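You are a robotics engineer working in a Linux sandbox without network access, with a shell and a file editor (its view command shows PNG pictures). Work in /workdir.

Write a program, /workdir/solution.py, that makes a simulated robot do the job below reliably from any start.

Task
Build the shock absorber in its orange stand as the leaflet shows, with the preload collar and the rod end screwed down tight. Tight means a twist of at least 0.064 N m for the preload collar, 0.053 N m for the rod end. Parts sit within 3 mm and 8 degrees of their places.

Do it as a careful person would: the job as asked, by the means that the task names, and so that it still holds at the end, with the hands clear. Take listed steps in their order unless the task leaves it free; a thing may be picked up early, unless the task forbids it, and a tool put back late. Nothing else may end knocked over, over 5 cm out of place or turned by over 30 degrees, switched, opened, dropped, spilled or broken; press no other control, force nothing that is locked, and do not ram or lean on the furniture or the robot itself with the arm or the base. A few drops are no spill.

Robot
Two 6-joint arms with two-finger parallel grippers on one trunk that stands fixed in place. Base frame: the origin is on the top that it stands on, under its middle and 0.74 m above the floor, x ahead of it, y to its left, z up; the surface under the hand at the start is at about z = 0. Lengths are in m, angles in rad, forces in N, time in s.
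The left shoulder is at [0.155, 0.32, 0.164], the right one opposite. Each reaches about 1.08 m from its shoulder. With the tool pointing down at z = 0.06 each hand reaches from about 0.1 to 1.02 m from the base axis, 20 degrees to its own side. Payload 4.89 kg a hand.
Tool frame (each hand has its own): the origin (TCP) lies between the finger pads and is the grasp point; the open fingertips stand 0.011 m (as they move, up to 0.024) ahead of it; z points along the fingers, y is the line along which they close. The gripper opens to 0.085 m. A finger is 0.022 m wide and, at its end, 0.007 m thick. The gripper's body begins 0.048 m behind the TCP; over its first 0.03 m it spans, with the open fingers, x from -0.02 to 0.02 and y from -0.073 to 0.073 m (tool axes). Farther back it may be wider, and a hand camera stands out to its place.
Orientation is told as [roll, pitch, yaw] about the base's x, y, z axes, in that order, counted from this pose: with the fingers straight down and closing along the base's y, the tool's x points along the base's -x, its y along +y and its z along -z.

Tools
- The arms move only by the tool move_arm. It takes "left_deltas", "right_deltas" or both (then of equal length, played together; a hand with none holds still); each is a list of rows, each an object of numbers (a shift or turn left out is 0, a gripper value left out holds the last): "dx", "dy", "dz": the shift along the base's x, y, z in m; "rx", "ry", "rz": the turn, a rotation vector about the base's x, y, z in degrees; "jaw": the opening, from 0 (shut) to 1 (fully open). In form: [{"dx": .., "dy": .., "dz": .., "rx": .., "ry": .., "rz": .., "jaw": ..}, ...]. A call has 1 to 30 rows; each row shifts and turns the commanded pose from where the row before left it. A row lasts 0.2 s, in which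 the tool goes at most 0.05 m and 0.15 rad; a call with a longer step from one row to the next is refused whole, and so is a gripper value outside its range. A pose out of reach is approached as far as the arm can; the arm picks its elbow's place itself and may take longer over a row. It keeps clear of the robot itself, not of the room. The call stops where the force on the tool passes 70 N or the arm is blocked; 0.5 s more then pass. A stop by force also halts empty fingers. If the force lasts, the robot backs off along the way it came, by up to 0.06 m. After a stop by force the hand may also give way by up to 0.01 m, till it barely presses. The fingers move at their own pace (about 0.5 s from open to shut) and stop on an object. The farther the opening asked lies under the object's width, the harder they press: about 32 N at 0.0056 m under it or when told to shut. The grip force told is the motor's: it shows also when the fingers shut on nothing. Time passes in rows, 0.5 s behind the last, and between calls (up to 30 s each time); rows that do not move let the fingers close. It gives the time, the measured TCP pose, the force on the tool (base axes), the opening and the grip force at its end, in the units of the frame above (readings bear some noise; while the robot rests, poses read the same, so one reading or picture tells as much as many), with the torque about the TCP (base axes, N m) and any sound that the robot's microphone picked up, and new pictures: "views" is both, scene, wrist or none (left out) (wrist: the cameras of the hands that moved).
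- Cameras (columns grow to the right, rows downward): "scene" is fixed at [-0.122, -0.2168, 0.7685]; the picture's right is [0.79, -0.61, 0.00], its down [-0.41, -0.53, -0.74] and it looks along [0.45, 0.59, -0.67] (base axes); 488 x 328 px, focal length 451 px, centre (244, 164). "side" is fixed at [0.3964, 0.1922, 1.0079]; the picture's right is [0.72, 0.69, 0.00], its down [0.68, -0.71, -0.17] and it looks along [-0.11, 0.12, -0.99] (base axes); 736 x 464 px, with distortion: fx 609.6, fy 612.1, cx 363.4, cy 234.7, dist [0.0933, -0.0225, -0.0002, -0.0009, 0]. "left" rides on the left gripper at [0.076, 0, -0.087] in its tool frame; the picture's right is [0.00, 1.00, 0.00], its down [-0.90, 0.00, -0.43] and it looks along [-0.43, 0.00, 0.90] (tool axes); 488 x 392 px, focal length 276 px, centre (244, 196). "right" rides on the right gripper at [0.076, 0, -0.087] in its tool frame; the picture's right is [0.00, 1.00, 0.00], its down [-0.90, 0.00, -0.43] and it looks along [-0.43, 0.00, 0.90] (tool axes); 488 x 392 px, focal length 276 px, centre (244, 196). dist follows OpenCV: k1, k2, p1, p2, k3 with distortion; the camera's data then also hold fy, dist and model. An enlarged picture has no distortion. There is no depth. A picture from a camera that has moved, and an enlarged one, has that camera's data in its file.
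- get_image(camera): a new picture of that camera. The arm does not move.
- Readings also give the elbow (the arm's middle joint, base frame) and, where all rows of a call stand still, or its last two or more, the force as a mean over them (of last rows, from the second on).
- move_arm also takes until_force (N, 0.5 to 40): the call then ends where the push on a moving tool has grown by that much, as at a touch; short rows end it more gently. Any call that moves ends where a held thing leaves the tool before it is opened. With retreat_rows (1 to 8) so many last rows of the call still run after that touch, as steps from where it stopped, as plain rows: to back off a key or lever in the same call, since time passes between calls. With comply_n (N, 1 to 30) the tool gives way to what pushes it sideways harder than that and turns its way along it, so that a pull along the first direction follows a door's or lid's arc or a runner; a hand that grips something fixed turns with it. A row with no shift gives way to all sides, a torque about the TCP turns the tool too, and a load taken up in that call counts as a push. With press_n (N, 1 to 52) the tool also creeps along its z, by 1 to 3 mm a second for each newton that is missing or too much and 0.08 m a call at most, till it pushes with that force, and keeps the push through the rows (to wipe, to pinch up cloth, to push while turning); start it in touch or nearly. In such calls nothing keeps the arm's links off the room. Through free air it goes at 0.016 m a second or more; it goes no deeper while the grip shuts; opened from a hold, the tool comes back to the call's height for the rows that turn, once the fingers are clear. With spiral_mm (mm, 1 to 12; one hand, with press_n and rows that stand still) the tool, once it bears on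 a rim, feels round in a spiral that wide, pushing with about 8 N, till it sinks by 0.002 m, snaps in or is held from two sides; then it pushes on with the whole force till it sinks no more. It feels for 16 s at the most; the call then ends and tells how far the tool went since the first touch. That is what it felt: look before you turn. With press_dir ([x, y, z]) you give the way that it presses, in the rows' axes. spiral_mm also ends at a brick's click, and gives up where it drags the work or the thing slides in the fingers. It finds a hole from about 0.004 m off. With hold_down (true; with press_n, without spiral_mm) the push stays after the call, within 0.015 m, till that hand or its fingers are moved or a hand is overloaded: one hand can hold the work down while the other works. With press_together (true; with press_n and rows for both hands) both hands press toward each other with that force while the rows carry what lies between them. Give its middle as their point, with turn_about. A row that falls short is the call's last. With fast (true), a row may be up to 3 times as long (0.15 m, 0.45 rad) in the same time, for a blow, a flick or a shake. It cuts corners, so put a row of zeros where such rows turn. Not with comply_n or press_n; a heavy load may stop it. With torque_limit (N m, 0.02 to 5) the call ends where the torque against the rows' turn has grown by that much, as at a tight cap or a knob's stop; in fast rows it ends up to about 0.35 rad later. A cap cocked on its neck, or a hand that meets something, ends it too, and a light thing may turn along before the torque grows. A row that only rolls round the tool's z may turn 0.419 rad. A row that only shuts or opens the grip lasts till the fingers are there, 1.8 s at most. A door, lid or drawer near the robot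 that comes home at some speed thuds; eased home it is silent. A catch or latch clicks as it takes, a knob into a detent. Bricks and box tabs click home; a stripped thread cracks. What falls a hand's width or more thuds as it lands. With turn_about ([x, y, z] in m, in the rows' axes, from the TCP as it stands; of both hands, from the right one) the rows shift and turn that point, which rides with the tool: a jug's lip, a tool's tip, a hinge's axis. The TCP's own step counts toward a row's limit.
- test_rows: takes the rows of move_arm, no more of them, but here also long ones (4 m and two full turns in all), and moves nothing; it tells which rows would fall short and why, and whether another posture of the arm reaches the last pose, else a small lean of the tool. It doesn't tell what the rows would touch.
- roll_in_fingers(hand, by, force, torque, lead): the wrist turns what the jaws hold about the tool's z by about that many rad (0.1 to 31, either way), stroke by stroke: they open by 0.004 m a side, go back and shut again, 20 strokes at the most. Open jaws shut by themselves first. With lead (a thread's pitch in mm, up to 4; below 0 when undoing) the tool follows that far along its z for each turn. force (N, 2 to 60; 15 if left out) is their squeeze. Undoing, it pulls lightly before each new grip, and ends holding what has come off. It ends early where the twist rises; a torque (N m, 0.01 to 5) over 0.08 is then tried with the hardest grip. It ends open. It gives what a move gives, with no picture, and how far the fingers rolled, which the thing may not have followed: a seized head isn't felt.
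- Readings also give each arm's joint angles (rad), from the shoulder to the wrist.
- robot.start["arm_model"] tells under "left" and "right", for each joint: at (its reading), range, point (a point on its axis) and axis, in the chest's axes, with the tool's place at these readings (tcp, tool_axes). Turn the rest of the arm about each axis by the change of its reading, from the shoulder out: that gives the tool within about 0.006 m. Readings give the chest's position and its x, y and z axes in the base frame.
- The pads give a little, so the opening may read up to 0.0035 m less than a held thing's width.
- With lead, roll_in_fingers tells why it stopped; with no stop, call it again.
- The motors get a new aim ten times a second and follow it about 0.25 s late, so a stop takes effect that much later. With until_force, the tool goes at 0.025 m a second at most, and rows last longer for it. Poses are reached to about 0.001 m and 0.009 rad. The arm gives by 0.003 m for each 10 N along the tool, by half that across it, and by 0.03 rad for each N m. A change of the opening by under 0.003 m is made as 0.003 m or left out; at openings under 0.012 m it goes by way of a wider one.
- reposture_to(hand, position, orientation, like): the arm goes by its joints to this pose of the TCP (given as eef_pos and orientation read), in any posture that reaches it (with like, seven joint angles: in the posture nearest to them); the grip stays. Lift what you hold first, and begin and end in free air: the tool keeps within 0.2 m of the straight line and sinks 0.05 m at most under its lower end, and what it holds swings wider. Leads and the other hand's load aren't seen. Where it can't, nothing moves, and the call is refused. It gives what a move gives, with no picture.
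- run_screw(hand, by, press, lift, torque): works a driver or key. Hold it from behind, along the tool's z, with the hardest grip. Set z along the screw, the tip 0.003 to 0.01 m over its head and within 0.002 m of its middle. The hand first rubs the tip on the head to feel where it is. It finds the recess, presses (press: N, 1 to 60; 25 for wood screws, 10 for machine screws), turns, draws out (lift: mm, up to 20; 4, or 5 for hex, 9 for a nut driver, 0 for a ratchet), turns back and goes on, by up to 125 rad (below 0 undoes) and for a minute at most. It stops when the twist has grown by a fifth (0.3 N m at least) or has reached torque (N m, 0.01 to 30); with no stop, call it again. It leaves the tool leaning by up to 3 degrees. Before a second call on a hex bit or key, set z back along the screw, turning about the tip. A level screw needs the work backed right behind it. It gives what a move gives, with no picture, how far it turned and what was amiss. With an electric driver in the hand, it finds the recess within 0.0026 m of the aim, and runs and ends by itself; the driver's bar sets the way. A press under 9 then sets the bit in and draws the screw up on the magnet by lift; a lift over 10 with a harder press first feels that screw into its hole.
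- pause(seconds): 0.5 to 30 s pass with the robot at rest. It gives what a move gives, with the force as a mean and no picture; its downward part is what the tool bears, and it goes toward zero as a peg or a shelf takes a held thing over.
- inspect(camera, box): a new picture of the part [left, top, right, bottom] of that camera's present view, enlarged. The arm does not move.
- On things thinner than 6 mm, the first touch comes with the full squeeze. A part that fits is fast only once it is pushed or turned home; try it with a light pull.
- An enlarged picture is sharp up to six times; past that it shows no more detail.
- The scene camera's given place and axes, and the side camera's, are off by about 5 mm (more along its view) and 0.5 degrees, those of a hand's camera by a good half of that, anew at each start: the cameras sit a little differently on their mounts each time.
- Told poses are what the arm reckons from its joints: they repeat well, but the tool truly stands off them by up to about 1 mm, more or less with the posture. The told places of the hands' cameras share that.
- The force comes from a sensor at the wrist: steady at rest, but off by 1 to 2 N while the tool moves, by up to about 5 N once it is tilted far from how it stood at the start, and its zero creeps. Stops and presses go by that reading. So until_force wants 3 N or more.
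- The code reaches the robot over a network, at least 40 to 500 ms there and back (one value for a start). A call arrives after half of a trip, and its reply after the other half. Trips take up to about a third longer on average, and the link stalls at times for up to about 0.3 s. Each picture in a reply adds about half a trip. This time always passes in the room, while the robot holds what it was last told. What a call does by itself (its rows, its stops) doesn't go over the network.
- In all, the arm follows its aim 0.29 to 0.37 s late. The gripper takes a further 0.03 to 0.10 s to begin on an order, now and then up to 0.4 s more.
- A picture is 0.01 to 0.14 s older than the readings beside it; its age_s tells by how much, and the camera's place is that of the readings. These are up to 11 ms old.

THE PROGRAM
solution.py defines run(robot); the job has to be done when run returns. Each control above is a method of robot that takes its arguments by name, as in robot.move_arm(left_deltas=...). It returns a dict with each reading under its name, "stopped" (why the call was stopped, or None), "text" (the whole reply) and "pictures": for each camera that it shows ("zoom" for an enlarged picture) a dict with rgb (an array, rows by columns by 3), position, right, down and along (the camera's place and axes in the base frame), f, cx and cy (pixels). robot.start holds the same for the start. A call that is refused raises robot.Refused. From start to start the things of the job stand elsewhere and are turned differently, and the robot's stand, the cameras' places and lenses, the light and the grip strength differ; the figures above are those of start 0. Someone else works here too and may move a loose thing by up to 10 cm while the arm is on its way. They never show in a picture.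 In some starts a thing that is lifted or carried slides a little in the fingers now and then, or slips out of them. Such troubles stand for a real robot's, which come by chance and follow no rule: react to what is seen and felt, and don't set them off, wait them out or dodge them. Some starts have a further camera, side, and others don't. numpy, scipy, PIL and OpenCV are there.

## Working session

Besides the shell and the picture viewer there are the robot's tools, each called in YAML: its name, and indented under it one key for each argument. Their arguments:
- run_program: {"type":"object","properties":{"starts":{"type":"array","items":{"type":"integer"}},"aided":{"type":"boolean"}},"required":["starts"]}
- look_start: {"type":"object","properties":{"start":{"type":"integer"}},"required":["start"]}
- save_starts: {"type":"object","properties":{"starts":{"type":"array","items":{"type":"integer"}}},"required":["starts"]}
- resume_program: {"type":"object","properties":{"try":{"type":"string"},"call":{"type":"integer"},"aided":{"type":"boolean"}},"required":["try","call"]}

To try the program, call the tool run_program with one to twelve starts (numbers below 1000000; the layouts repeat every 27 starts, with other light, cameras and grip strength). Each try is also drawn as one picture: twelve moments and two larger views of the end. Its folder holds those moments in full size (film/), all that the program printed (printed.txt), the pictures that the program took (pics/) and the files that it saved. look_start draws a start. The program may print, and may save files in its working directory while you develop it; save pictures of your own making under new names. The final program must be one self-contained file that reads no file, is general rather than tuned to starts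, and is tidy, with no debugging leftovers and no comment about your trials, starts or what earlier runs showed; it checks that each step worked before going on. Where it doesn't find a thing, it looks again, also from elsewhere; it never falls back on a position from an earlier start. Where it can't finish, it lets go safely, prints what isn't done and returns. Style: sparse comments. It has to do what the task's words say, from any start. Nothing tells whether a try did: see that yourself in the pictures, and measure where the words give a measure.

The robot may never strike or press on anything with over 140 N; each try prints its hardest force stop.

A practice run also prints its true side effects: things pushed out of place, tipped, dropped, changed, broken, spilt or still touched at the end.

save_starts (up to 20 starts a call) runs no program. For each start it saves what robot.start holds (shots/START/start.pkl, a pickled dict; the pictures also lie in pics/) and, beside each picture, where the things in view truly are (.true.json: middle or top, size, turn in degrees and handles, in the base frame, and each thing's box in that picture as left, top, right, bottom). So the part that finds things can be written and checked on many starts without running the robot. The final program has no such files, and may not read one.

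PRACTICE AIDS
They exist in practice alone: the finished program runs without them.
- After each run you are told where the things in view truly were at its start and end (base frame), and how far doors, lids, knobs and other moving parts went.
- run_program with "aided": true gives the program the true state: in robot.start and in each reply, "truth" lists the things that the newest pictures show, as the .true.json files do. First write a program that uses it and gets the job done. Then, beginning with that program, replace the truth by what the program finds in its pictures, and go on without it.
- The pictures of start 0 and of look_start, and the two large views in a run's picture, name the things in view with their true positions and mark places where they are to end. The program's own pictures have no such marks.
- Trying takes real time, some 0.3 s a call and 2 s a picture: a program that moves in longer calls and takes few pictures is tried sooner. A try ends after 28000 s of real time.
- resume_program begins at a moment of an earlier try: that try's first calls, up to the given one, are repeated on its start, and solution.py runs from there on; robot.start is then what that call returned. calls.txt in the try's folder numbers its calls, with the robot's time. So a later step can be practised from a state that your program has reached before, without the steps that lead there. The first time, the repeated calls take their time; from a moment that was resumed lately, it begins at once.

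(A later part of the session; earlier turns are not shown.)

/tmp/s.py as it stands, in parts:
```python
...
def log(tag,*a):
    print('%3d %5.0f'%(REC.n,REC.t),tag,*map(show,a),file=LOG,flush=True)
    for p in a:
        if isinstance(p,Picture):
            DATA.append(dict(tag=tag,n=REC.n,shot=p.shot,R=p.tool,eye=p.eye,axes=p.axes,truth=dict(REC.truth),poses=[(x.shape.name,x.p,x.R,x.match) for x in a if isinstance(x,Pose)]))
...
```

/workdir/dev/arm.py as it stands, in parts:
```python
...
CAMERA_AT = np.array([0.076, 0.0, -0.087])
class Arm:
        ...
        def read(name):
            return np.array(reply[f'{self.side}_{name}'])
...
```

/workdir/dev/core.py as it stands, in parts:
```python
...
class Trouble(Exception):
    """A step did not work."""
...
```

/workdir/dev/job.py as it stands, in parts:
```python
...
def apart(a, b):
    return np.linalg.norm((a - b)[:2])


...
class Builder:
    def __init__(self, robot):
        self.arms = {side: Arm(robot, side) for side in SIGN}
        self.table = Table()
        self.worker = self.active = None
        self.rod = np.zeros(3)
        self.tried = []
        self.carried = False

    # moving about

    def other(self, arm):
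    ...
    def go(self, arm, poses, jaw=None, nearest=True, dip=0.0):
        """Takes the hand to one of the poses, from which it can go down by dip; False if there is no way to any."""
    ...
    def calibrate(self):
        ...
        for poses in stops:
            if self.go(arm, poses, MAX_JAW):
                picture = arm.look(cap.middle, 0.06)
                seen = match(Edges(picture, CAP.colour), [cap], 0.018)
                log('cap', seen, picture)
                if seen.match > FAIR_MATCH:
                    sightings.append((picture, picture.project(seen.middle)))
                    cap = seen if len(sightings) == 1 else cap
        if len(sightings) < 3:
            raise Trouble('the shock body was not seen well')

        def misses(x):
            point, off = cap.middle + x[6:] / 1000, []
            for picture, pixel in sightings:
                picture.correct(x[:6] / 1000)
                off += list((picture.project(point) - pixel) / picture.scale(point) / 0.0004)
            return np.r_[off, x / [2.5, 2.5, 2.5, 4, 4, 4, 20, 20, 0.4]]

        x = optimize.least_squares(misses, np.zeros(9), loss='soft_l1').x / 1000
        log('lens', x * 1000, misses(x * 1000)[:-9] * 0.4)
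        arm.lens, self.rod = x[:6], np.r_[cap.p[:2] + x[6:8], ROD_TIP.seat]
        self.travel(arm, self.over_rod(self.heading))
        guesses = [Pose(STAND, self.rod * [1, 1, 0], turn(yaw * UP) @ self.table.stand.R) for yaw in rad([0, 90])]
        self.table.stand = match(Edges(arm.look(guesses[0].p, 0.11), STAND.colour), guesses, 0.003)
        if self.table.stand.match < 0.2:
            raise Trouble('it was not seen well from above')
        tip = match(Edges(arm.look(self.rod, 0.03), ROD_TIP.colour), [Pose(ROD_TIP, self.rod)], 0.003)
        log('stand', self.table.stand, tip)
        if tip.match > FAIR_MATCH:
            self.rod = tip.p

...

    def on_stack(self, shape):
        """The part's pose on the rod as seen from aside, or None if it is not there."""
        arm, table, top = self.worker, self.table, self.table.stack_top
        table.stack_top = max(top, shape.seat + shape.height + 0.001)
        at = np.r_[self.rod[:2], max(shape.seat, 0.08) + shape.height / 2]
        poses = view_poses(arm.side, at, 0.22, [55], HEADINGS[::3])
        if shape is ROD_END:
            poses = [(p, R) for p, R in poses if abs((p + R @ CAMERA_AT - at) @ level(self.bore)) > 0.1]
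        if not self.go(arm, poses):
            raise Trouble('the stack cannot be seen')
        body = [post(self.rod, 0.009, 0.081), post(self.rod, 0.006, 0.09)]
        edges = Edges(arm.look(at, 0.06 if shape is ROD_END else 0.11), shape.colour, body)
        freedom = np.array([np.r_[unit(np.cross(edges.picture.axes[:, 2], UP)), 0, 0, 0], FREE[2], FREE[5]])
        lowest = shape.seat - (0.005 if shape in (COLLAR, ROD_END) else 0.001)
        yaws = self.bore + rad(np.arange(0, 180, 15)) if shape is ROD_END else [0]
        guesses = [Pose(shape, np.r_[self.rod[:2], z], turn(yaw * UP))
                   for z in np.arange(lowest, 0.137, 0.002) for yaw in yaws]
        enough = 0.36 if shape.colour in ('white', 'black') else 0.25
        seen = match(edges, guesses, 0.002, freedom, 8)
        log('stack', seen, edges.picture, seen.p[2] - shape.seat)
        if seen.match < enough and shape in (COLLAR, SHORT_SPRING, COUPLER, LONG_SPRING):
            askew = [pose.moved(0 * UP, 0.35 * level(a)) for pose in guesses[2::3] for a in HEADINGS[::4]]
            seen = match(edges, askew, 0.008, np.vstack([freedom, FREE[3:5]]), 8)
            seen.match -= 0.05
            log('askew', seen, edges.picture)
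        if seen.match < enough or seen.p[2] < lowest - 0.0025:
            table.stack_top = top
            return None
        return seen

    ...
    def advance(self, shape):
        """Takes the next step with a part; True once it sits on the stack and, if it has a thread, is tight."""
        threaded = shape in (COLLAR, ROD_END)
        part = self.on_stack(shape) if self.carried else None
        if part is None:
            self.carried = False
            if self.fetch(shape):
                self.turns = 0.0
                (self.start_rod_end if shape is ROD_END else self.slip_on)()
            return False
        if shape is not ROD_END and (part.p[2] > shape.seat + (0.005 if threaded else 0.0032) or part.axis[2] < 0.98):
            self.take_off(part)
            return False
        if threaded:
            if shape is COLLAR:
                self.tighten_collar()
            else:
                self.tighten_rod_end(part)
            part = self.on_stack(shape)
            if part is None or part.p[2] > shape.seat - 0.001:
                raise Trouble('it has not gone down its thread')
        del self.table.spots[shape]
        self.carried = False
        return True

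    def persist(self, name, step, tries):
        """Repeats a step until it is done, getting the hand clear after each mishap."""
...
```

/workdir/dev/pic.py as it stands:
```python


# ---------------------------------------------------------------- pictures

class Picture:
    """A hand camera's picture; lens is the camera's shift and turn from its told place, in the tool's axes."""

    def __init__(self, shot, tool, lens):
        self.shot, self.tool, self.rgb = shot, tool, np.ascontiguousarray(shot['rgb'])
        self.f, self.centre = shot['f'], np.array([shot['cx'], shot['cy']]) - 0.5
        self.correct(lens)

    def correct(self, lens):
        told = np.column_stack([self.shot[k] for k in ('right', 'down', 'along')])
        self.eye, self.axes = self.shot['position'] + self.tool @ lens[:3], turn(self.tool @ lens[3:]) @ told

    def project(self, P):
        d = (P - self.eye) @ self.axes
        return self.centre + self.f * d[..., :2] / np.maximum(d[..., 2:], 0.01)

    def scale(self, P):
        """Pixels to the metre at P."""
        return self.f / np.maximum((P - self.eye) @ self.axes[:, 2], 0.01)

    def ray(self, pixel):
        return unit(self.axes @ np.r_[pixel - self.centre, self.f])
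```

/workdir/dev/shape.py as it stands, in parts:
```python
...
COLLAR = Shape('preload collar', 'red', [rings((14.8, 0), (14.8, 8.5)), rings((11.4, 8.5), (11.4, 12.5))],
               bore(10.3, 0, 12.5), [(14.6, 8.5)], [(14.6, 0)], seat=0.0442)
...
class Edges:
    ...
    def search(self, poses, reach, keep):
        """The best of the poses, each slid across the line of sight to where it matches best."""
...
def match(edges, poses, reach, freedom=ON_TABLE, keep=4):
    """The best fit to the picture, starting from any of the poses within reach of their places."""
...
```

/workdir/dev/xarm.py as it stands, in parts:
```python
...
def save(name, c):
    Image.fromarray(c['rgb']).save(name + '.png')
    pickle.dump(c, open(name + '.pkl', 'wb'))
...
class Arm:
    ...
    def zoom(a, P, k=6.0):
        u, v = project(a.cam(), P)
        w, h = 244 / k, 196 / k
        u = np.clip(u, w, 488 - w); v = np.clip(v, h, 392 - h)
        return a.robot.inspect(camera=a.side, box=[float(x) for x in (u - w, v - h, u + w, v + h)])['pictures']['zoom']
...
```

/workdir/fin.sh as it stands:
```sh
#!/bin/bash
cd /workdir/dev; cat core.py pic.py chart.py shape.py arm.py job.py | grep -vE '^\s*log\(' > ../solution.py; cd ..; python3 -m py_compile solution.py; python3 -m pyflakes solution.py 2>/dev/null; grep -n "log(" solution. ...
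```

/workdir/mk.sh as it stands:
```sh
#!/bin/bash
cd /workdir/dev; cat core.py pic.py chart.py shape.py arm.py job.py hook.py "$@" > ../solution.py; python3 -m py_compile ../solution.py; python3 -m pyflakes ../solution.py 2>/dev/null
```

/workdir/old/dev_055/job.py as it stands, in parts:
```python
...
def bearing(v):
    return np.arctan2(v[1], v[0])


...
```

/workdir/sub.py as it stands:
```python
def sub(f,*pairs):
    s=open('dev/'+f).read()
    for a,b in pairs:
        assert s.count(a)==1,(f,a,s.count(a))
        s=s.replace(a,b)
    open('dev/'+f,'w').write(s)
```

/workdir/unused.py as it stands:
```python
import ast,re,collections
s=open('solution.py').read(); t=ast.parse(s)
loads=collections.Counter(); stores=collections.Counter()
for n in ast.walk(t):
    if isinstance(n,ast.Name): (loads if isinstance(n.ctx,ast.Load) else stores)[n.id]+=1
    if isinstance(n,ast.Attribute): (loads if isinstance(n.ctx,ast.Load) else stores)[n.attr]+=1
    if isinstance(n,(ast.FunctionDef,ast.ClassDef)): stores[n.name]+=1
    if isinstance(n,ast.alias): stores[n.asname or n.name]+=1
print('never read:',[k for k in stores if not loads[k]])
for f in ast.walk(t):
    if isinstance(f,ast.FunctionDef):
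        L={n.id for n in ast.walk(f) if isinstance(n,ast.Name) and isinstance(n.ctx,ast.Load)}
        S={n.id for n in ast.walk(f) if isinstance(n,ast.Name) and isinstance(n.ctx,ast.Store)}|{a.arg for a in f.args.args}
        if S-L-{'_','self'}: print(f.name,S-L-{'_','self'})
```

```bash
cd /workdir && ./fin.sh && python3 unused.py; grep -n "experiment\|truth\|open(" solution.py; mkdir -p old/dev_066 && cp dev/{core,pic,chart,shape,arm,job,hook}.py old/dev_066/ && cp solution.py old/dev_066/solution_final.py; md5sum solution.py
```

```text
 1594  9603 77515 solution.py
never read: ['run', '__init__', '_']
2394f5059783597140b1e42a1ef57287  solution.py
```

run_program:
  starts: [147,148,149,150,151,152,153,154,155,156,157,158]
  aided: false

```text
start 147: the program ran to its end; ended at 777 s after 427 calls; force stops 0; side effects: none; picture: runs/066_start147/film.png
truly, at the start (base frame, m): short spring middle [0.227, 0.208, 0.009], turned -21.0 degrees; spring coupler middle [0.379, 0.352, 0.007], turned -154.0 degrees; bump stop middle [0.226, 0.461, 0.007], turned 163.0 degrees; long spring middle [0.382, 0.401, 0.023], turned 82.0 degrees; spring seat middle [0.411, 0.234, 0.006], turned 78.0 degrees; preload collar middle [0.363, 0.175, 0.006], turned 114.0 degrees; rod end middle [0.349, -0.023, 0.005], turned 81.0 degrees; leaflet middle [0.593, 0.409, 0.133], turned -91.0 degrees; peg stand middle [0.36, 0.08, 0.009], turned -90.0 degrees; gearbox cover middle [0.375, -0.178, 0.016], turned -87.0 degrees; skate bearing middle [0.276, -0.138, 0.017], turned -90.0 degrees; shock body middle [0.3, 0.27, 0.075], turned -90.0 degrees; skate bearing middle [0.234, -0.138, 0.017], turned -90.0 degrees; skate bearing middle [0.276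, -0.18, 0.017], turned -90.0 degrees; skate bearing middle [0.234, -0.18, 0.017], turned -90.0 degrees; bearing rack middle [0.255, -0.18, 0.009], turned -90.0 degrees
truly, at the end (base frame, m): short spring middle [0.3, 0.27, 0.058], turned -26.0 degrees; spring coupler middle [0.3, 0.27, 0.07], turned -147.0 degrees; bump stop middle [0.3, 0.27, 0.099], turned 148.0 degrees; long spring middle [0.3, 0.27, 0.096], turned 77.0 degrees; spring seat middle [0.3, 0.27, 0.121], turned 81.0 degrees; preload collar middle [0.3, 0.27, 0.046], turned 97.0 degrees; rod end middle [0.3, 0.27, 0.141], turned -90.0 degrees
The shock absorber is built.

start 148: the program ran to its end; ended at 815 s after 444 calls; force stops 0; side effects: none; picture: runs/066_start148/film.png
truly, at the start (base frame, m): short spring middle [0.088, -0.049, 0.009], turned -168.0 degrees; spring coupler middle [0.246, 0.141, 0.007], turned -67.0 degrees; bump stop middle [0.348, -0.028, 0.007], turned -76.0 degrees; long spring middle [0.137, 0.079, 0.023], turned -168.0 degrees; spring seat middle [0.165, 0.218, 0.006], turned -135.0 degrees; preload collar middle [0.37, 0.253, 0.006], turned 168.0 degrees; rod end middle [0.239, 0.262, 0.01], turned 20.0 degrees; leaflet middle [0.526, 0.393, 0.133], turned -88.0 degrees; peg stand middle [0.31, 0.03, 0.009], turned -90.0 degrees; shock body middle [0.25, 0.22, 0.075], turned -90.0 degrees; gearbox cover middle [0.325, -0.228, 0.016], turned -87.0 degrees
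truly, at the end (base frame, m): short spring middle [0.25, 0.22, 0.058], turned -145.0 degrees; spring coupler middle [0.25, 0.22, 0.07], turned -54.0 degrees; bump stop middle [0.25, 0.22, 0.099], turned -140.0 degrees; long spring middle [0.25, 0.22, 0.096], turned 125.0 degrees; spring seat middle [0.25, 0.22, 0.121], turned 69.0 degrees; preload collar middle [0.25, 0.22, 0.046], turned 32.0 degrees; rod end middle [0.25, 0.22, 0.141], turned 90.0 degrees
The shock absorber is built.

start 149: the program ran to its end; ended at 961 s after 437 calls; force stops 0; side effects: none; picture: runs/066_start149/film.png
truly, at the start (base frame, m): short spring middle [0.402, -0.402, 0.009], turned 79.0 degrees; spring coupler middle [0.356, -0.1, 0.007], turned 110.0 degrees; bump stop middle [0.263, -0.165, 0.007], turned -80.0 degrees; long spring middle [0.101, -0.186, 0.023], turned -158.0 degrees; spring seat middle [0.343, 0.091, 0.006], turned 137.0 degrees; preload collar middle [0.158, -0.031, 0.006], turned -155.0 degrees; rod end middle [0.241, -0.132, 0.005], turned 86.0 degrees; shock body middle [0.3, -0.13, 0.075], turned -90.0 degrees; leaflet middle [0.569, -0.139, 0.133], turned -106.0 degrees; gearbox cover middle [0.375, -0.578, 0.016], turned -87.0 degrees; peg stand middle [0.36, -0.32, 0.009], turned -90.0 degrees; skate bearing middle [0.276, -0.538, 0.017], turned -90.0 degrees; skate bearing middle [0.276, -0.58, 0.017], turned -90.0 degrees; skate bearing middle [0.234, -0.538, 0.017], turned -90.0 degrees; bearing rack middle [0.255, -0.58, 0.009], turned -90.0 degrees; skate bearing middle [0.234, -0.58, 0.017], turned -90.0 degrees
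truly, at the end (base frame, m): short spring middle [0.3, -0.13, 0.058], turned -122.0 degrees; spring coupler middle [0.3, -0.13, 0.07], turned 98.0 degrees; bump stop middle [0.3, -0.13, 0.099], turned -37.0 degrees; long spring middle [0.3, -0.13, 0.096], turned -160.0 degrees; spring seat middle [0.3, -0.13, 0.121], turned 145.0 degrees; preload collar middle [0.3, -0.13, 0.046], turned -149.0 degrees; rod end middle [0.3, -0.13, 0.141], turned -90.0 degrees
The shock absorber is built.

start 150: the program ran to its end; ended at 888 s after 421 calls; force stops 0; side effects: none; picture: runs/066_start150/film.png
truly, at the start (base frame, m): short spring middle [0.373, 0.183, 0.009], turned 115.0 degrees; spring coupler middle [0.203, 0.414, 0.007], turned 5.0 degrees; long spring middle [0.422, 0.457, 0.023], turned 160.0 degrees; spring seat middle [0.332, 0.262, 0.006], turned -39.0 degrees; preload collar middle [0.255, 0.476, 0.006], turned 28.0 degrees; rod end middle [0.278, 0.058, 0.005], turned 3.0 degrees; peg stand middle [0.31, 0.13, 0.009], turned -90.0 degrees; leaflet middle [0.561, 0.386, 0.133], turned -91.0 degrees; gearbox cover middle [0.325, -0.128, 0.016], turned -87.0 degrees; shock body middle [0.25, 0.32, 0.075], turned -90.0 degrees; skate bearing middle [0.226, -0.088, 0.017], turned -90.0 degrees; skate bearing middle [0.226, -0.13, 0.017], turned -90.0 degrees; skate bearing middle [0.184, -0.088, 0.017], turned -90.0 degrees; bearing rack middle [0.205, -0.13, 0.009], turned -90.0 degrees
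truly, at the end (base frame, m): short spring middle [0.25, 0.32, 0.058], turned -80.0 degrees; spring coupler middle [0.249, 0.32, 0.07], turned -44.0 degrees; bump stop middle [0.25, 0.32, 0.099], turned 61.0 degrees; long spring middle [0.249, 0.32, 0.096], turned -150.0 degrees; spring seat middle [0.25, 0.32, 0.121], turned -58.0 degrees; preload collar middle [0.25, 0.32, 0.046], turned 45.0 degrees; rod end middle [0.25, 0.32, 0.141], turned 91.0 degrees
short spring: it slipped out of the fingers
The shock absorber is built.

start 151: the program ran to its end; ended at 747 s after 414 calls; force stops 0; side effects: none; picture: runs/066_start151/film.png
truly, at the start (base frame, m): short spring middle [0.233, 0.209, 0.009], turned -142.0 degrees; spring coupler middle [0.171, 0.176, 0.007], turned -15.0 degrees; bump stop middle [0.117, 0.158, 0.007], turned -30.0 degrees; long spring middle [0.215, 0.262, 0.023], turned 73.0 degrees; spring seat middle [0.208, 0.434, 0.006], turned 71.0 degrees; preload collar middle [0.297, 0.454, 0.006], turned 152.0 degrees; rod end middle [0.312, 0.374, 0.005], turned 78.0 degrees; leaflet middle [0.54, 0.431, 0.133], turned -94.0 degrees; gearbox cover middle [0.325, -0.128, 0.016], turned -87.0 degrees; peg stand middle [0.31, 0.13, 0.009], turned -90.0 degrees; skate bearing middle [0.226, -0.088, 0.017], turned -90.0 degrees; skate bearing middle [0.226, -0.13, 0.017], turned -90.0 degrees; skate bearing middle [0.184, -0.088, 0.017], turned -90.0 degrees; skate bearing middle [0.226, -0.172, 0.017], turned -90.0 degrees; skate bearing middle [0.184, -0.13, 0.017], turned -90.0 degrees; bearing rack middle [0.205, -0.13, 0.009], turned -90.0 degrees
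truly, at the end (base frame, m): short spring middle [0.25, 0.32, 0.058], turned -167.0 degrees; spring coupler middle [0.25, 0.32, 0.07], turned -81.0 degrees; bump stop middle [0.25, 0.32, 0.099], turned -94.0 degrees; long spring middle [0.25, 0.32, 0.096], turned 31.0 degrees; spring seat middle [0.25, 0.32, 0.121], turned 56.0 degrees; preload collar middle [0.25, 0.32, 0.046], turned 168.0 degrees; rod end middle [0.25, 0.32, 0.141], turned 90.0 degrees
The shock absorber is built.

start 152: the program ran to its end; ended at 909 s after 507 calls; force stops 0; side effects: none; picture: runs/066_start152/film.png
truly, at the start (base frame, m): short spring middle [0.108, 0.139, 0.009], turned -93.0 degrees; spring coupler middle [0.355, 0.477, 0.007], turned 9.0 degrees; bump stop middle [0.29, 0.344, 0.007], turned -129.0 degrees; long spring middle [0.238, 0.379, 0.023], turned -126.0 degrees; spring seat middle [0.28, 0.195, 0.006], turned -103.0 degrees; preload collar middle [0.354, 0.348, 0.006], turned 24.0 degrees; rod end middle [0.201, 0.105, 0.005], turned 149.0 degrees; leaflet middle [0.547, 0.45, 0.133], turned -91.0 degrees; peg stand middle [0.31, 0.13, 0.009], turned -90.0 degrees; gearbox cover middle [0.325, -0.128, 0.016], turned -87.0 degrees; skate bearing middle [0.226, -0.088, 0.017], turned -90.0 degrees; skate bearing middle [0.226, -0.13, 0.017], turned -90.0 degrees; shock body middle [0.25, 0.32, 0.075], turned -90.0 degrees; skate bearing middle [0.184, -0.088, 0.017], turned -90.0 degrees; skate bearing middle [0.226, -0.172, 0.017], turned -90.0 degrees; bearing rack middle [0.205, -0.13, 0.009], turned -90.0 degrees
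truly, at the end (base frame, m): short spring middle [0.25, 0.32, 0.058], turned -164.0 degrees; spring coupler middle [0.25, 0.32, 0.07], turned 43.0 degrees; bump stop middle [0.25, 0.32, 0.099], turned -90.0 degrees; long spring middle [0.249, 0.32, 0.096], turned -152.0 degrees; spring seat middle [0.25, 0.32, 0.121], turned -130.0 degrees; preload collar middle [0.25, 0.32, 0.046], turned 37.0 degrees; rod end middle [0.25, 0.32, 0.141], turned 91.0 degrees
bump stop: the fingers did not close on it
The shock absorber is built.

start 153: the program ran to its end; ended at 718 s after 393 calls; force stops 0; side effects: none; picture: runs/066_start153/film.png
truly, at the start (base frame, m): short spring middle [0.194, 0.008, 0.009], turned 167.0 degrees; spring coupler middle [0.198, -0.14, 0.007], turned -76.0 degrees; bump stop middle [0.33, 0.047, 0.007], turned -139.0 degrees; long spring middle [0.451, -0.238, 0.023], turned -110.0 degrees; spring seat middle [0.335, -0.404, 0.006], turned -38.0 degrees; preload collar middle [0.281, -0.256, 0.006], turned 68.0 degrees; rod end middle [0.393, -0.149, 0.005], turned 29.0 degrees; gearbox cover middle [0.375, -0.578, 0.016], turned -87.0 degrees; shock body middle [0.3, -0.13, 0.075], turned -90.0 degrees; skate bearing middle [0.276, -0.538, 0.017], turned -90.0 degrees; peg stand middle [0.36, -0.32, 0.009], turned -90.0 degrees; skate bearing middle [0.276, -0.58, 0.017], turned -90.0 degrees; leaflet middle [0.618, 0.044, 0.133], turned -93.0 degrees; skate bearing middle [0.234, -0.538, 0.017], turned -90.0 degrees; skate bearing middle [0.234, -0.58, 0.017], turned -90.0 degrees; skate bearing middle [0.276, -0.622, 0.017], turned -90.0 degrees
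truly, at the end (base frame, m): short spring middle [0.3, -0.13, 0.058], turned 124.0 degrees; spring coupler middle [0.3, -0.13, 0.07], turned -56.0 degrees; bump stop middle [0.3, -0.13, 0.099], turned -156.0 degrees; long spring middle [0.301, -0.13, 0.096], turned -31.0 degrees; spring seat middle [0.3, -0.13, 0.121], turned -128.0 degrees; preload collar middle [0.3, -0.13, 0.046], turned 35.0 degrees; rod end middle [0.3, -0.13, 0.141], turned -90.0 degrees
The shock absorber is built.

start 154: the program ran to its end; ended at 988 s after 490 calls; force stops 0; side effects: none; picture: runs/066_start154/film.png
truly, at the start (base frame, m): short spring middle [0.385, 0.329, 0.009], turned 66.0 degrees; spring coupler middle [0.206, 0.142, 0.007], turned 5.0 degrees; bump stop middle [0.363, -0.022, 0.007], turned 153.0 degrees; long spring middle [0.308, 0.347, 0.023], turned -80.0 degrees; spring seat middle [0.247, 0.262, 0.006], turned 104.0 degrees; preload collar middle [0.351, 0.227, 0.006], turned -93.0 degrees; rod end middle [0.338, 0.436, 0.005], turned -149.0 degrees; peg stand middle [0.36, 0.08, 0.009], turned -90.0 degrees; gearbox cover middle [0.375, -0.178, 0.016], turned -87.0 degrees; shock body middle [0.3, 0.27, 0.075], turned -90.0 degrees; leaflet middle [0.596, 0.338, 0.133], turned -98.0 degrees; skate bearing middle [0.276, -0.138, 0.017], turned -90.0 degrees; skate bearing middle [0.234, -0.138, 0.017], turned -90.0 degrees; bearing rack middle [0.255, -0.18, 0.009], turned -90.0 degrees; skate bearing middle [0.234, -0.18, 0.017], turned -90.0 degrees; skate bearing middle [0.276, -0.222, 0.017], turned -90.0 degrees
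truly, at the end (base frame, m): short spring middle [0.301, 0.27, 0.058], turned 72.0 degrees; spring coupler middle [0.3, 0.27, 0.07], turned -60.0 degrees; bump stop middle [0.3, 0.27, 0.099], turned 81.0 degrees; long spring middle [0.301, 0.269, 0.096], turned -118.0 degrees; spring seat middle [0.3, 0.269, 0.121], turned -125.0 degrees; preload collar middle [0.3, 0.27, 0.046], turned -108.0 degrees; rod end middle [0.3, 0.27, 0.141], turned -90.0 degrees
preload collar: the fingers did not close on it
preload collar: it has not gone down its thread
preload collar: it has not gone down its thread
The shock absorber is built.

start 155: the program ran to its end; ended at 1020 s after 498 calls; force stops 0; side effects: none; picture: runs/066_start155/film.png
truly, at the start (base frame, m): short spring middle [0.206, 0.444, 0.009], turned 43.0 degrees; spring coupler middle [0.291, 0.389, 0.007], turned 24.0 degrees; bump stop middle [0.234, 0.388, 0.007], turned -69.0 degrees; long spring middle [0.394, 0.417, 0.023], turned -71.0 degrees; spring seat middle [0.324, 0.204, 0.006], turned -118.0 degrees; preload collar middle [0.359, 0.295, 0.006], turned 113.0 degrees; rod end middle [0.259, 0.071, 0.005], turned -125.0 degrees; leaflet middle [0.548, 0.412, 0.133], turned -90.0 degrees; gearbox cover middle [0.325, -0.128, 0.016], turned -87.0 degrees; peg stand middle [0.31, 0.13, 0.009], turned -90.0 degrees
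truly, at the end (base frame, m): short spring middle [0.25, 0.32, 0.058], turned 47.0 degrees; spring coupler middle [0.25, 0.32, 0.07], turned 8.0 degrees; bump stop middle [0.25, 0.32, 0.099], turned -93.0 degrees; long spring middle [0.251, 0.32, 0.096], turned -48.0 degrees; spring seat middle [0.25, 0.32, 0.121], turned -144.0 degrees; preload collar middle [0.25, 0.32, 0.046], turned 121.0 degrees; rod end middle [0.25, 0.32, 0.141], turned 91.0 degrees
short spring: the fingers did not close on it
The shock absorber is built.

start 156: the program ran to its end; ended at 740 s after 395 calls; force stops 0; side effects: none; picture: runs/066_start156/film.png
truly, at the start (base frame, m): short spring middle [0.326, -0.264, 0.009], turned 126.0 degrees; spring coupler middle [0.428, 0.03, 0.007], turned -120.0 degrees; bump stop middle [0.387, -0.052, 0.007], turned 80.0 degrees; long spring middle [0.277, 0.071, 0.023], turned 88.0 degrees; spring seat middle [0.185, -0.109, 0.006], turned -75.0 degrees; preload collar middle [0.272, -0.281, 0.006], turned -83.0 degrees; rod end middle [0.355, -0.175, 0.005], turned -13.0 degrees; leaflet middle [0.607, -0.011, 0.133], turned -95.0 degrees; leaflet middle [0.619, -0.82, 0.133], turned -90.0 degrees; gearbox cover middle [0.375, -0.578, 0.016], turned -87.0 degrees; skate bearing middle [0.276, -0.622, 0.017], turned -90.0 degrees; skate bearing middle [0.276, -0.58, 0.017], turned -90.0 degrees; shock body middle [0.3, -0.13, 0.075], turned -90.0 degrees; skate bearing middle [0.276, -0.538, 0.017], turned -90.0 degrees; bearing rack middle [0.255, -0.58, 0.009], turned -90.0 degrees; skate bearing middle [0.234, -0.622, 0.017], turned -90.0 degrees
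truly, at the end (base frame, m): short spring middle [0.3, -0.13, 0.058], turned 25.0 degrees; spring coupler middle [0.301, -0.13, 0.07], turned -111.0 degrees; bump stop middle [0.3, -0.13, 0.099], turned 70.0 degrees; long spring middle [0.301, -0.13, 0.096], turned 68.0 degrees; spring seat middle [0.3, -0.13, 0.121], turned -65.0 degrees; preload collar middle [0.3, -0.13, 0.046], turned -122.0 degrees; rod end middle [0.3, -0.13, 0.141], turned -89.0 degrees
preload collar: the fingers did not close on it
The shock absorber is built.

start 157: the program ran to its end; ended at 865 s after 371 calls; force stops 0; side effects: none; picture: runs/066_start157/film.png
truly, at the start (base frame, m): short spring middle [0.244, 0.136, 0.009], turned 18.0 degrees; spring coupler middle [0.23, 0.23, 0.007], turned -130.0 degrees; bump stop middle [0.237, 0.05, 0.007], turned 168.0 degrees; long spring middle [0.204, 0.35, 0.023], turned 162.0 degrees; spring seat middle [0.442, 0.11, 0.006], turned -79.0 degrees; preload collar middle [0.364, 0.153, 0.006], turned 179.0 degrees; rod end middle [0.192, -0.016, 0.005], turned 98.0 degrees; leaflet middle [0.59, 0.362, 0.133], turned -92.0 degrees; peg stand middle [0.36, -0.02, 0.009], turned -90.0 degrees; gearbox cover middle [0.375, -0.278, 0.016], turned -87.0 degrees; skate bearing middle [0.276, -0.238, 0.017], turned -90.0 degrees
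truly, at the end (base frame, m): short spring middle [0.3, 0.17, 0.058], turned -67.0 degrees; spring coupler middle [0.301, 0.17, 0.07], turned -116.0 degrees; bump stop middle [0.3, 0.17, 0.099], turned -167.0 degrees; long spring middle [0.301, 0.17, 0.096], turned -125.0 degrees; spring seat middle [0.3, 0.17, 0.121], turned -125.0 degrees; preload collar middle [0.3, 0.17, 0.046], turned 173.0 degrees; rod end middle [0.3, 0.17, 0.141], turned -89.0 degrees
The shock absorber is built.

start 158: the program ran to its end; ended at 864 s after 441 calls; force stops 0; side effects: none; picture: runs/066_start158/film.png
truly, at the start (base frame, m): short spring middle [0.373, -0.01, 0.009], turned 148.0 degrees; spring coupler middle [0.215, 0.318, 0.007], turned 168.0 degrees; bump stop middle [0.252, 0.254, 0.007], turned -168.0 degrees; long spring middle [0.185, 0.467, 0.023], turned 172.0 degrees; spring seat middle [0.288, 0.037, 0.006], turned 113.0 degrees; preload collar middle [0.352, 0.342, 0.006], turned -5.0 degrees; rod end middle [0.377, 0.259, 0.005], turned 42.0 degrees; peg stand middle [0.36, 0.08, 0.009], turned -90.0 degrees; gearbox cover middle [0.375, -0.178, 0.016], turned -87.0 degrees; leaflet middle [0.603, 0.247, 0.133], turned -85.0 degrees; skate bearing middle [0.276, -0.138, 0.017], turned -90.0 degrees; skate bearing middle [0.276, -0.18, 0.017], turned -90.0 degrees; skate bearing middle [0.234, -0.138, 0.017], turned -90.0 degrees; shock body middle [0.3, 0.27, 0.075], turned -90.0 degrees; skate bearing middle [0.276, -0.222, 0.017], turned -90.0 degrees; bearing rack middle [0.255, -0.18, 0.009], turned -90.0 degrees
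truly, at the end (base frame, m): short spring middle [0.3, 0.27, 0.058], turned 74.0 degrees; spring coupler middle [0.299, 0.27, 0.07], turned -88.0 degrees; bump stop middle [0.3, 0.27, 0.099], turned -28.0 degrees; long spring middle [0.299, 0.27, 0.096], turned 165.0 degrees; spring seat middle [0.3, 0.27, 0.121], turned 55.0 degrees; preload collar middle [0.3, 0.27, 0.046], turned -13.0 degrees; rod end middle [0.3, 0.27, 0.141], turned -90.0 degrees
long spring: the fingers did not close on it
The shock absorber is built.
```

```bash
cd /workdir && python3 - <<'E'
import glob,re
from PIL import Image, ImageDraw
W,H=400,322
fs=sorted(glob.glob('runs/066_start154/pics/*zoom.png'))
print([f.split('/')[-1][:3] for f in fs[:26]])
fs=[f for f in fs if 85<int(f.split('/')[-1][:3])<300][:8]
M=Image.new('RGB',(W*4,H*2))
for i,f in enumerate(fs):
    im=Image.open(f).convert('RGB').resize((W,H)); ImageDraw.Draw(im).text((4,4),f.split('/')[-1],fill=(255,255,0))
    M.paste(im,(i%4*W,i//4*H))
M.save('m.png')
for name in ('preload collar','rod end'):
  out=[]
  for r in sorted(glob.glob('runs/0[4-6]*/log.txt')):
    L=[l for l in open(r) if re.match(r'\s*\d+\s+\d+ stack <'+name,l)]
    if len(L)>=2: out.append((round(1000*float(L[-1].split()[-1]),1),round(1000*float(L[0].split()[-1]),1),float(re.search(r' m (\S+?)[ >]',L[-1]).group(1))))
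  print(name,sorted(out)[::-1][:14],sorted(out)[:3],len(out),'min match',sorted(o[2] for o in out)[:6], 'before',sorted(o[1] for o in out)[:5])
E
sed -n 75,215p runs/066_start154/calls.txt | awk '{printf "%s:%s:%s ", $1,int($2),substr($4,1,1)}'
```

```text
['008', '027', '031', '034', '038', '042', '045', '049', '050', '056', '061', '077', '082', '086', '099', '111', '193', '197', '216', '220', '247', '252', '255', '267', '278', '283']
preload collar [(-2.4, 1.8, 0.53), (-2.5, 1.5, 0.57), (-2.5, 1.0, 0.63), (-2.7, 1.0, 0.56), (-2.8, 1.1, 0.58), (-2.8, 0.4, 0.52), (-2.8, 0.1, 0.51), (-2.9, 0.1, 0.52), (-3.0, 0.9, 0.53), (-3.1, 0.9, 0.61), (-3.2, 1.3, 0.6), (-3.2, 1.1, 0.58), (-3.2, 0.5, 0.55), (-3.2, 0.5, 0.52)] [(-5.5, -1.1, 0.55), (-5.4, -1.2, 0.57), (-5.4, -0.7, 0.61)] 52 min match [0.51, 0.52, 0.52, 0.52, 0.52, 0.53] before [-7.4, -5.8, -5.7, -5.2, -5.0]
rod end [(-0.4, -0.1, 0.64), (-1.7, -1.5, 0.12), (-3.2, 0.7, 0.59), (-3.3, 1.5, 0.78), (-3.4, 1.2, 0.78), (-3.6, 0.5, 0.79), (-3.6, 0.4, 0.62), (-3.7, 0.6, 0.77), (-3.8, 0.2, 0.77), (-3.9, 0.6, 0.81), (-4.0, 0.7, 0.68), (-4.0, 0.1, 0.74), (-4.1, 0.8, 0.68), (-4.1, 0.0, 0.83)] [(-6.1, -0.3, 0.75), (-5.9, -5.5, 0.81), (-5.8, -1.1, 0.77)] 38 min match [0.12, 0.59, 0.62, 0.64, 0.65, 0.65] before [-7.7, -5.5, -3.0, -2.1, -1.5]
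75:117:t 76:119:m 77:119:t 78:123:m 79:124:m 80:125:i 81:126:m 82:128:m 83:135:m 84:140:m 85:141:m 86:142:t 87:144:m 88:144:t 89:148:m 90:148:i 91:149:t 92:154:m 93:155:m 94:156:t 95:161:m 96:162:m 97:166:m 98:168:m 99:172:m 100:173:m 101:177:m 102:178:m 103:182:m 104:184:m 105:188:m 106:189:m 107:193:m 108:194:m 109:198:m 110:200:m 111:204:m 112:205:m 113:209:m 114:210:m 115:214:m 116:216:m 117:220:m 118:221:m 119:225:m 120:226:m 121:230:m 122:231:m 123:235:m 124:237:m 125:241:m 126:242:m 127:246:m 128:247:m 129:251:m 130:252:m 131:256:m 132:258:m 133:262:m 134:264:m 135:268:m 136:269:m 137:273:m 138:274:m 139:278:m 140:280:m 141:284:m 142:285:m 143:289:m 144:290:m 145:294:m 146:296:m 147:300:m 148:301:m 149:303:m 150:305:m 151:307:m 152:308:m 153:311:m 154:313:m 155:313:t 156:315:m 157:315:t 158:322:m 159:322:i 160:324:m 161:324:t 162:326:m 163:326:i 164:327:t 165:328:m 166:334:m 167:334:t 168:339:m 169:340:m 170:342:m 171:343:m 172:345:m 173:346:m 174:349:m 175:351:m 176:351:t 177:353:m 178:353:t 179:359:m 180:360:i 181:361:m 182:362:t 183:363:m 184:364:i 185:364:t 186:366:m 187:371:m 188:372:t 189:377:m 190:378:m 191:380:m 192:382:m 193:384:m 194:385:m 195:387:m 196:388:m 197:390:m 198:392:m 199:394:m 200:395:m 201:397:m 202:398:m 203:400:m 204:402:m 205:402:t 206:404:m 207:404:t 208:409:m 209:409:i 210:410:t 211:411:m 212:413:m 213:414:g 214:415:i 215:415:t 
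```

View /workdir/m.png

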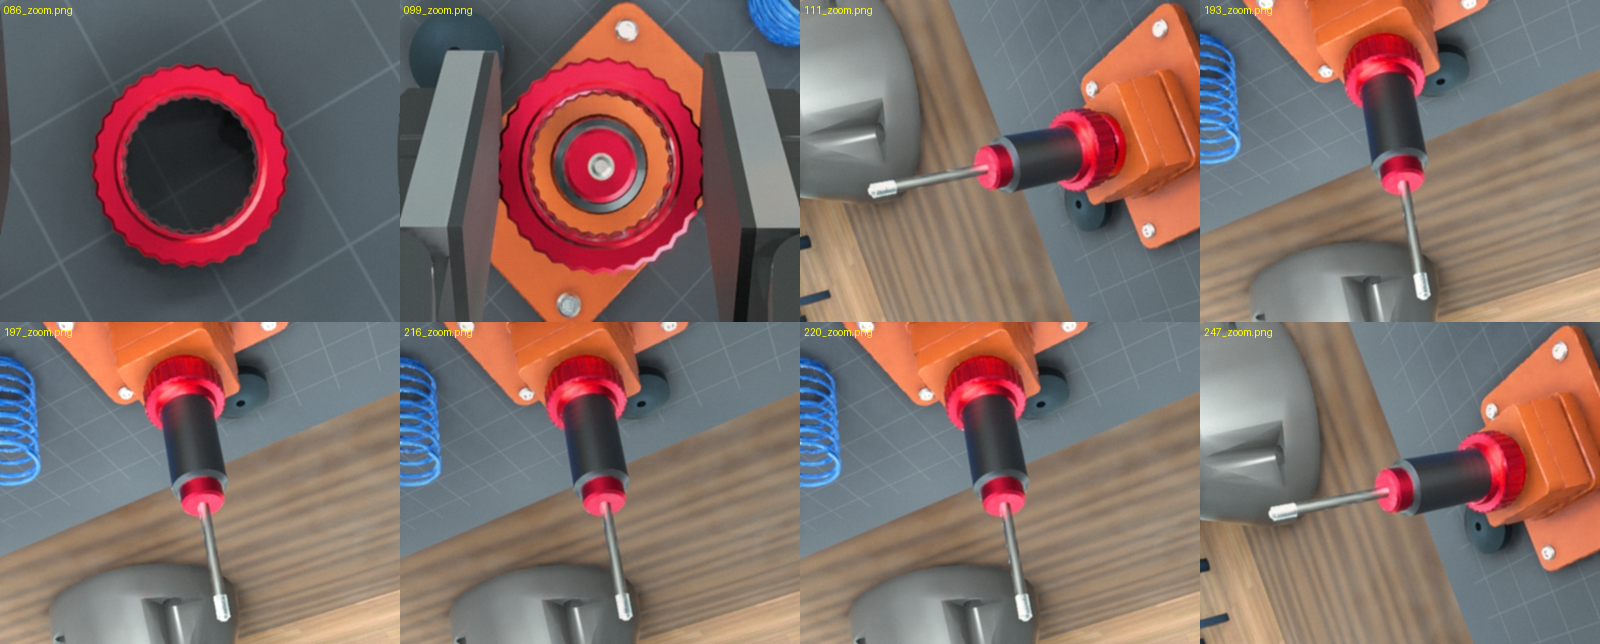

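```bash
cd /workdir && python3 - <<'E'
from sub import sub
sub('job.py',("""    def on_stack(self, shape):
        \"\"\"The part's pose on the rod as seen from aside, or None if it is not there.\"\"\"
""","""    def on_stack(self, shape, elsewhere=False):
        \"\"\"The part's pose on the rod as seen from aside, or None if it is not there.\"\"\"
"""),
("""        if not self.go(arm, poses):
            raise Trouble('the stack cannot be seen')
""","""        if elsewhere:
            poses = [(p, R) for p, R in poses if apart(p + R @ CAMERA_AT, arm.p + arm.R @ CAMERA_AT) > 0.1]
        if not self.go(arm, poses):
            raise Trouble('the stack cannot be seen')
"""),
("""            part = self.on_stack(shape)
            if part is None or part.p[2] > shape.seat - 0.001:
""","""            looks = (self.on_stack(shape, elsewhere) for elsewhere in (False, True))
            if not any(seen and seen.p[2] < shape.seat - 0.001 for seen in looks):
"""))
E
cat > dev/e28.py <<'E'
def experiment(robot):
    global view_poses
    b=Builder(robot); b.persist('stand', b.prepare, 3); b.persist('collar', lambda: b.advance(COLLAR), 8)
    real=view_poses; out=[]
    for k in range(8):
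        view_poses=lambda side,at,d,leans,hs: [(p,R) for i,(p,R) in enumerate(real(side,at,d,leans,hs)) if i//len(hs)==k]
        try: s=b.on_stack(COLLAR)
        except Trouble: continue
        a=b.worker; out.append('%4.0f: %.1f (%.2f)'%(np.degrees(bearing(a.p+a.R@CAMERA_AT-b.rod)),1000*(s.p[2]-COLLAR.seat),s.match) if s else 'none')
    view_poses=real
    for e in (True,True):
        s=b.on_stack(COLLAR,e); a=b.worker; out.append('else %4.0f: %.1f'%(np.degrees(bearing(a.p+a.R@CAMERA_AT-b.rod)),1000*(s.p[2]-COLLAR.seat)))
    print(out, a.lens*1000)
E
./mk.sh e28.py
```

```text
(no output)
```

run_program:
  starts: [154,149]
  aided: true

```text
start 154: the program ran to its end; ended at 336 s after 160 calls; force stops 0; side effects: none; picture: runs/067_start154/film.png
truly, at the start (base frame, m): short spring middle [0.385, 0.329, 0.009], turned 66.0 degrees; spring coupler middle [0.206, 0.142, 0.007], turned 5.0 degrees; bump stop middle [0.363, -0.022, 0.007], turned 153.0 degrees; long spring middle [0.308, 0.347, 0.023], turned -80.0 degrees; spring seat middle [0.247, 0.262, 0.006], turned 104.0 degrees; preload collar middle [0.351, 0.227, 0.006], turned -93.0 degrees; rod end middle [0.338, 0.436, 0.005], turned -149.0 degrees; peg stand middle [0.36, 0.08, 0.009], turned -90.0 degrees; gearbox cover middle [0.375, -0.178, 0.016], turned -87.0 degrees; shock body middle [0.3, 0.27, 0.075], turned -90.0 degrees; leaflet middle [0.596, 0.338, 0.133], turned -98.0 degrees; skate bearing middle [0.276, -0.138, 0.017], turned -90.0 degrees; skate bearing middle [0.234, -0.138, 0.017], turned -90.0 degrees; bearing rack middle [0.255, -0.18, 0.009], turned -90.0 degrees; skate bearing middle [0.234, -0.18, 0.017], turned -90.0 degrees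; skate bearing middle [0.276, -0.222, 0.017], turned -90.0 degrees
truly, at the end (base frame, m): short spring middle [0.385, 0.329, 0.009], turned 66.0 degrees; spring coupler middle [0.206, 0.142, 0.007], turned 5.0 degrees; bump stop middle [0.363, -0.022, 0.007], turned 153.0 degrees; long spring middle [0.308, 0.347, 0.023], turned -80.0 degrees; spring seat middle [0.247, 0.262, 0.006], turned 104.0 degrees; preload collar middle [0.3, 0.27, 0.047], turned -110.0 degrees; rod end middle [0.338, 0.436, 0.005], turned -149.0 degrees; shock body middle [0.3, 0.27, 0.075], turned -92.0 degrees; peg stand middle [0.36, 0.08, 0.009], turned -90.0 degrees; leaflet middle [0.596, 0.338, 0.133], turned -98.0 degrees; skate bearing middle [0.234, -0.138, 0.017], turned -90.0 degrees; skate bearing middle [0.276, -0.138, 0.017], turned -90.0 degrees
['-109: -1.7 (0.59)', ' -64: -2.7 (0.59)', '-154: -2.2 (0.58)', ' -19: -2.7 (0.54)', ' 161: -2.3 (0.56)', 'else -154: -2.1', 'else  161: -2.1'] [-0.8539 -0.2554  0.3614 -0.764  -0.5382  0.9109]
calls 160 t 335.5 cpu 12

start 149: the program ran to its end; ended at 360 s after 151 calls; force stops 0; side effects: none; picture: runs/067_start149/film.png
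truly, at the start (base frame, m): short spring middle [0.402, -0.402, 0.009], turned 79.0 degrees; spring coupler middle [0.356, -0.1, 0.007], turned 110.0 degrees; bump stop middle [0.263, -0.165, 0.007], turned -80.0 degrees; long spring middle [0.101, -0.186, 0.023], turned -158.0 degrees; spring seat middle [0.343, 0.091, 0.006], turned 137.0 degrees; preload collar middle [0.158, -0.031, 0.006], turned -155.0 degrees; rod end middle [0.241, -0.132, 0.005], turned 86.0 degrees; shock body middle [0.3, -0.13, 0.075], turned -90.0 degrees; leaflet middle [0.569, -0.139, 0.133], turned -106.0 degrees; gearbox cover middle [0.375, -0.578, 0.016], turned -87.0 degrees; peg stand middle [0.36, -0.32, 0.009], turned -90.0 degrees; skate bearing middle [0.276, -0.538, 0.017], turned -90.0 degrees; skate bearing middle [0.276, -0.58, 0.017], turned -90.0 degrees; skate bearing middle [0.234, -0.538, 0.017], turned -90.0 degrees; bearing rack middle [0.255, -0.58, 0.009], turned -90.0 degrees; skate bearing middle [0.234, -0.58, 0.017], turned -90.0 degrees
truly, at the end (base frame, m): short spring middle [0.402, -0.402, 0.009], turned 79.0 degrees; spring coupler middle [0.356, -0.1, 0.007], turned 110.0 degrees; bump stop middle [0.263, -0.165, 0.007], turned -80.0 degrees; long spring middle [0.101, -0.186, 0.023], turned -158.0 degrees; spring seat middle [0.343, 0.091, 0.006], turned 137.0 degrees; preload collar middle [0.3, -0.13, 0.047], turned -149.0 degrees; rod end middle [0.241, -0.132, 0.005], turned 86.0 degrees; shock body middle [0.3, -0.13, 0.075], turned -92.0 degrees; peg stand middle [0.36, -0.32, 0.009], turned -90.0 degrees; leaflet middle [0.569, -0.139, 0.133], turned -106.0 degrees; skate bearing middle [0.276, -0.538, 0.017], turned -90.0 degrees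; skate bearing middle [0.234, -0.538, 0.017], turned -90.0 degrees; gearbox cover middle [0.375, -0.578, 0.016], turned -87.0 degrees; skate bearing middle [0.276, -0.58, 0.017], turned -90.0 degrees; skate bearing middle [0.234, -0.58, 0.017], turned -90.0 degrees; bearing rack middle [0.255, -0.58, 0.009], turned -90.0 degrees
[' 113: -4.1 (0.59)', ' 159: -3.8 (0.52)', '  69: -4.4 (0.63)', '-157: -4.7 (0.52)', '  24: -4.5 (0.60)', '-112: -4.8 (0.63)', ' -21: -4.4 (0.61)', ' -66: -4.6 (0.64)', 'else -111: -4.9', 'else  -66: -4.8'] [-1.4214 -0.2817  3.3823  1.8978 -0.6768 -1.5627]
calls 151 t 359.3 cpu 13
```

```bash
cd /workdir && python3 - <<'E'
import glob,re,numpy as np
names=['preload collar','short spring','spring coupler','bump stop','long spring','spring seat','rod end']
rows=[]
for r in sorted(glob.glob('runs/0[3-6]*/log.txt')):
    T=open(r).read().splitlines(); row=[]
    for n in names:
        L=[l for l in T if re.match(r'\s*\d+\s+\d+ stack <'+n,l) and float(re.search(r' m (\S+?)[ >]',l).group(1))>0.25]
        if not L: break
        try:
            if n in(names[0],names[-1]): row.append(1000*float(L[-2].split()[-1]))
            row.append(1000*float(L[-1].split()[-1]))
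        except Exception: break
    if len(row)==9: rows.append(row)
A=np.array(rows); np.set_printoptions(precision=1,suppress=True,linewidth=150)
print(len(A)); print('med',np.median(A,0)); print('sd ',1.48*np.median(abs(A-np.median(A,0)),0)); print('max',A.max(0)); print('min',A.min(0))
print(A[np.argsort(-A[:,1])][:6]); print(np.round(np.corrcoef(A.T)[1],2).tolist())
print('drop collar',np.sort(A[:,0]-A[:,1])[[0,1,2,3,4,-1]],'rod end',np.sort(A[:,7]-A[:,8])[[0,1,2,3,4,-1]])
E
grep "stack\|lens\|<rod" runs/067_start154/log.txt | cut -c1-200 | head -5
```

```text
52
med [ 0.1 -3.7  0.4  0.8  0.5 -0.3  0.7  0.  -4.4]
sd  [0.6 0.8 1.  0.6 0.7 0.6 0.5 0.6 0.6]
max [ 1.5 -2.2  1.9  2.3  1.9  1.5  1.6  1.5 -0.4]
min [-5.8 -6.  -1.7 -0.8 -1.1 -1.6 -0.7 -3.4 -6.1]
[[ 0.  -2.2  0.2  0.4  0.7 -0.9  1.   0.6 -3.4]
 [ 0.4 -2.3  0.1  1.4  0.4 -0.3  1.   0.1 -4.3]
 [ 1.  -2.5  1.8  1.5  1.4  1.   1.6  0.6 -3.7]
 [ 1.5 -2.5  1.8  2.3  1.7  1.5  1.4  1.5 -3.3]
 [ 1.  -2.7  1.2  0.8  0.8 -0.5  0.9  0.7 -3.2]
 [ 0.1 -2.8  0.1  0.7  1.  -0.6  0.5 -0.  -4.4]]
[0.65, 1.0, 0.59, 0.74, 0.73, 0.37, 0.75, 0.49, 0.48]
drop collar [-0.4  2.2  2.7  2.7  2.9  5.1] rod end [0.1 0.9 3.6 3.6 3.7 5.9]
 37    64 lens [-0.8539 -0.2554  0.3614 -0.764  -0.5382  0.9109  0.4676 -0.341  -0.337 ] [-0.1741 -0.1629  0.2411  0.1745 -0.1594  0.0308 -0.0007 -0.2675 17.5563  2.4834 -0.4694 -0.227 ]
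 41    67 stand <stand [299.3 270.    3. ] ax [0. 0. 1.] m 0.64 yaw -0.3 err [-0.7  0. ] tilt 0> <rod [300.2 269.5 134.8] ax [0. 0. 1.] m 0.83 err [ 0.2 -0.5] tilt 0>
 70   120 stack <preload collar [300.2 269.1  51.7] ax [0. 0. 1.] m 0.55 err [ 0.2 -0.9  0.7] tilt 0>  0.0012993560892536407
139   290 stack <preload collar [300.2 269.6  49.1] ax [0. 0. 1.] m 0.58 err [ 0.2 -0.4  2.1] tilt 0>  -0.0013867943681034889
142   296 stack <preload collar [300.9 269.1  48.8] ax [0. 0. 1.] m 0.59 err [ 0.9 -0.9  1.8] tilt 0>  -0.0016737281144757268
```

```bash
cd /workdir && python3 - <<'E'
import glob,re,numpy as np
out=[]
for r in sorted(glob.glob('runs/0[2-6]*/log.txt')):
    for l in open(r):
        if re.match(r'\s*\d+\s+\d+ lens ',l):
            m=re.findall(r'\[([^\]]*)\]',l)
            if len(m)==2:
                v=np.array(m[1].split(),float).reshape(-1,2); out.append((round(float(np.linalg.norm(v,axis=1).max()),1),len(v),r.split('/')[1]))
print(len(out),sorted(out)[::-1][:12]); import collections; print(collections.Counter(o[1] for o in out))
from sub import sub
sub('job.py',("""        if len(sightings) < 3:
            raise Trouble('the shock body was not seen well')

        def misses(x):""","""
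        def misses(x):"""),
("""        x = optimize.least_squares(misses, np.zeros(9), loss='soft_l1').x / 1000
""","""        x = optimize.least_squares(misses, np.zeros(9), loss='soft_l1').x
        sightings = [seen for seen, off in zip(sightings, misses(x)[:-9].reshape(-1, 2)) if np.hypot(*off) < 6]
        if len(sightings) < 3:
            raise Trouble('the shock body was not seen well')
        x = optimize.least_squares(misses, x, loss='soft_l1').x / 1000
"""),
("""        if threaded:
            if shape is COLLAR:
""","""        if threaded:
            if not self.turns:
                self.loose_height = max(part.p[2], shape.seat)
            if shape is COLLAR:
"""),
("seen.p[2] < shape.seat - 0.001 for seen in looks","seen.p[2] < self.loose_height - 0.001 for seen in looks"),
("""        self.carried = False

    # moving about""","""        self.carried = False
        self.heading = self.swing = self.eye_heading = self.bore = self.turns = self.loose_height = 0.0

    # moving about"""))
E
./mk.sh e28.py
```

```text
92 [(17.7, 6, '067_start154'), (16.2, 6, '046_start19'), (0.9, 6, '048_start41'), (0.8, 6, '029_start18'), (0.7, 6, '065_start117'), (0.7, 6, '051_start18'), (0.7, 6, '046_start21'), (0.7, 6, '046_start18'), (0.7, 6, '028_start18'), (0.6, 6, '047_start36'), (0.6, 6, '033_start4'), (0.5, 6, '062_start14')]
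Counter({6: 56, 5: 36})
```

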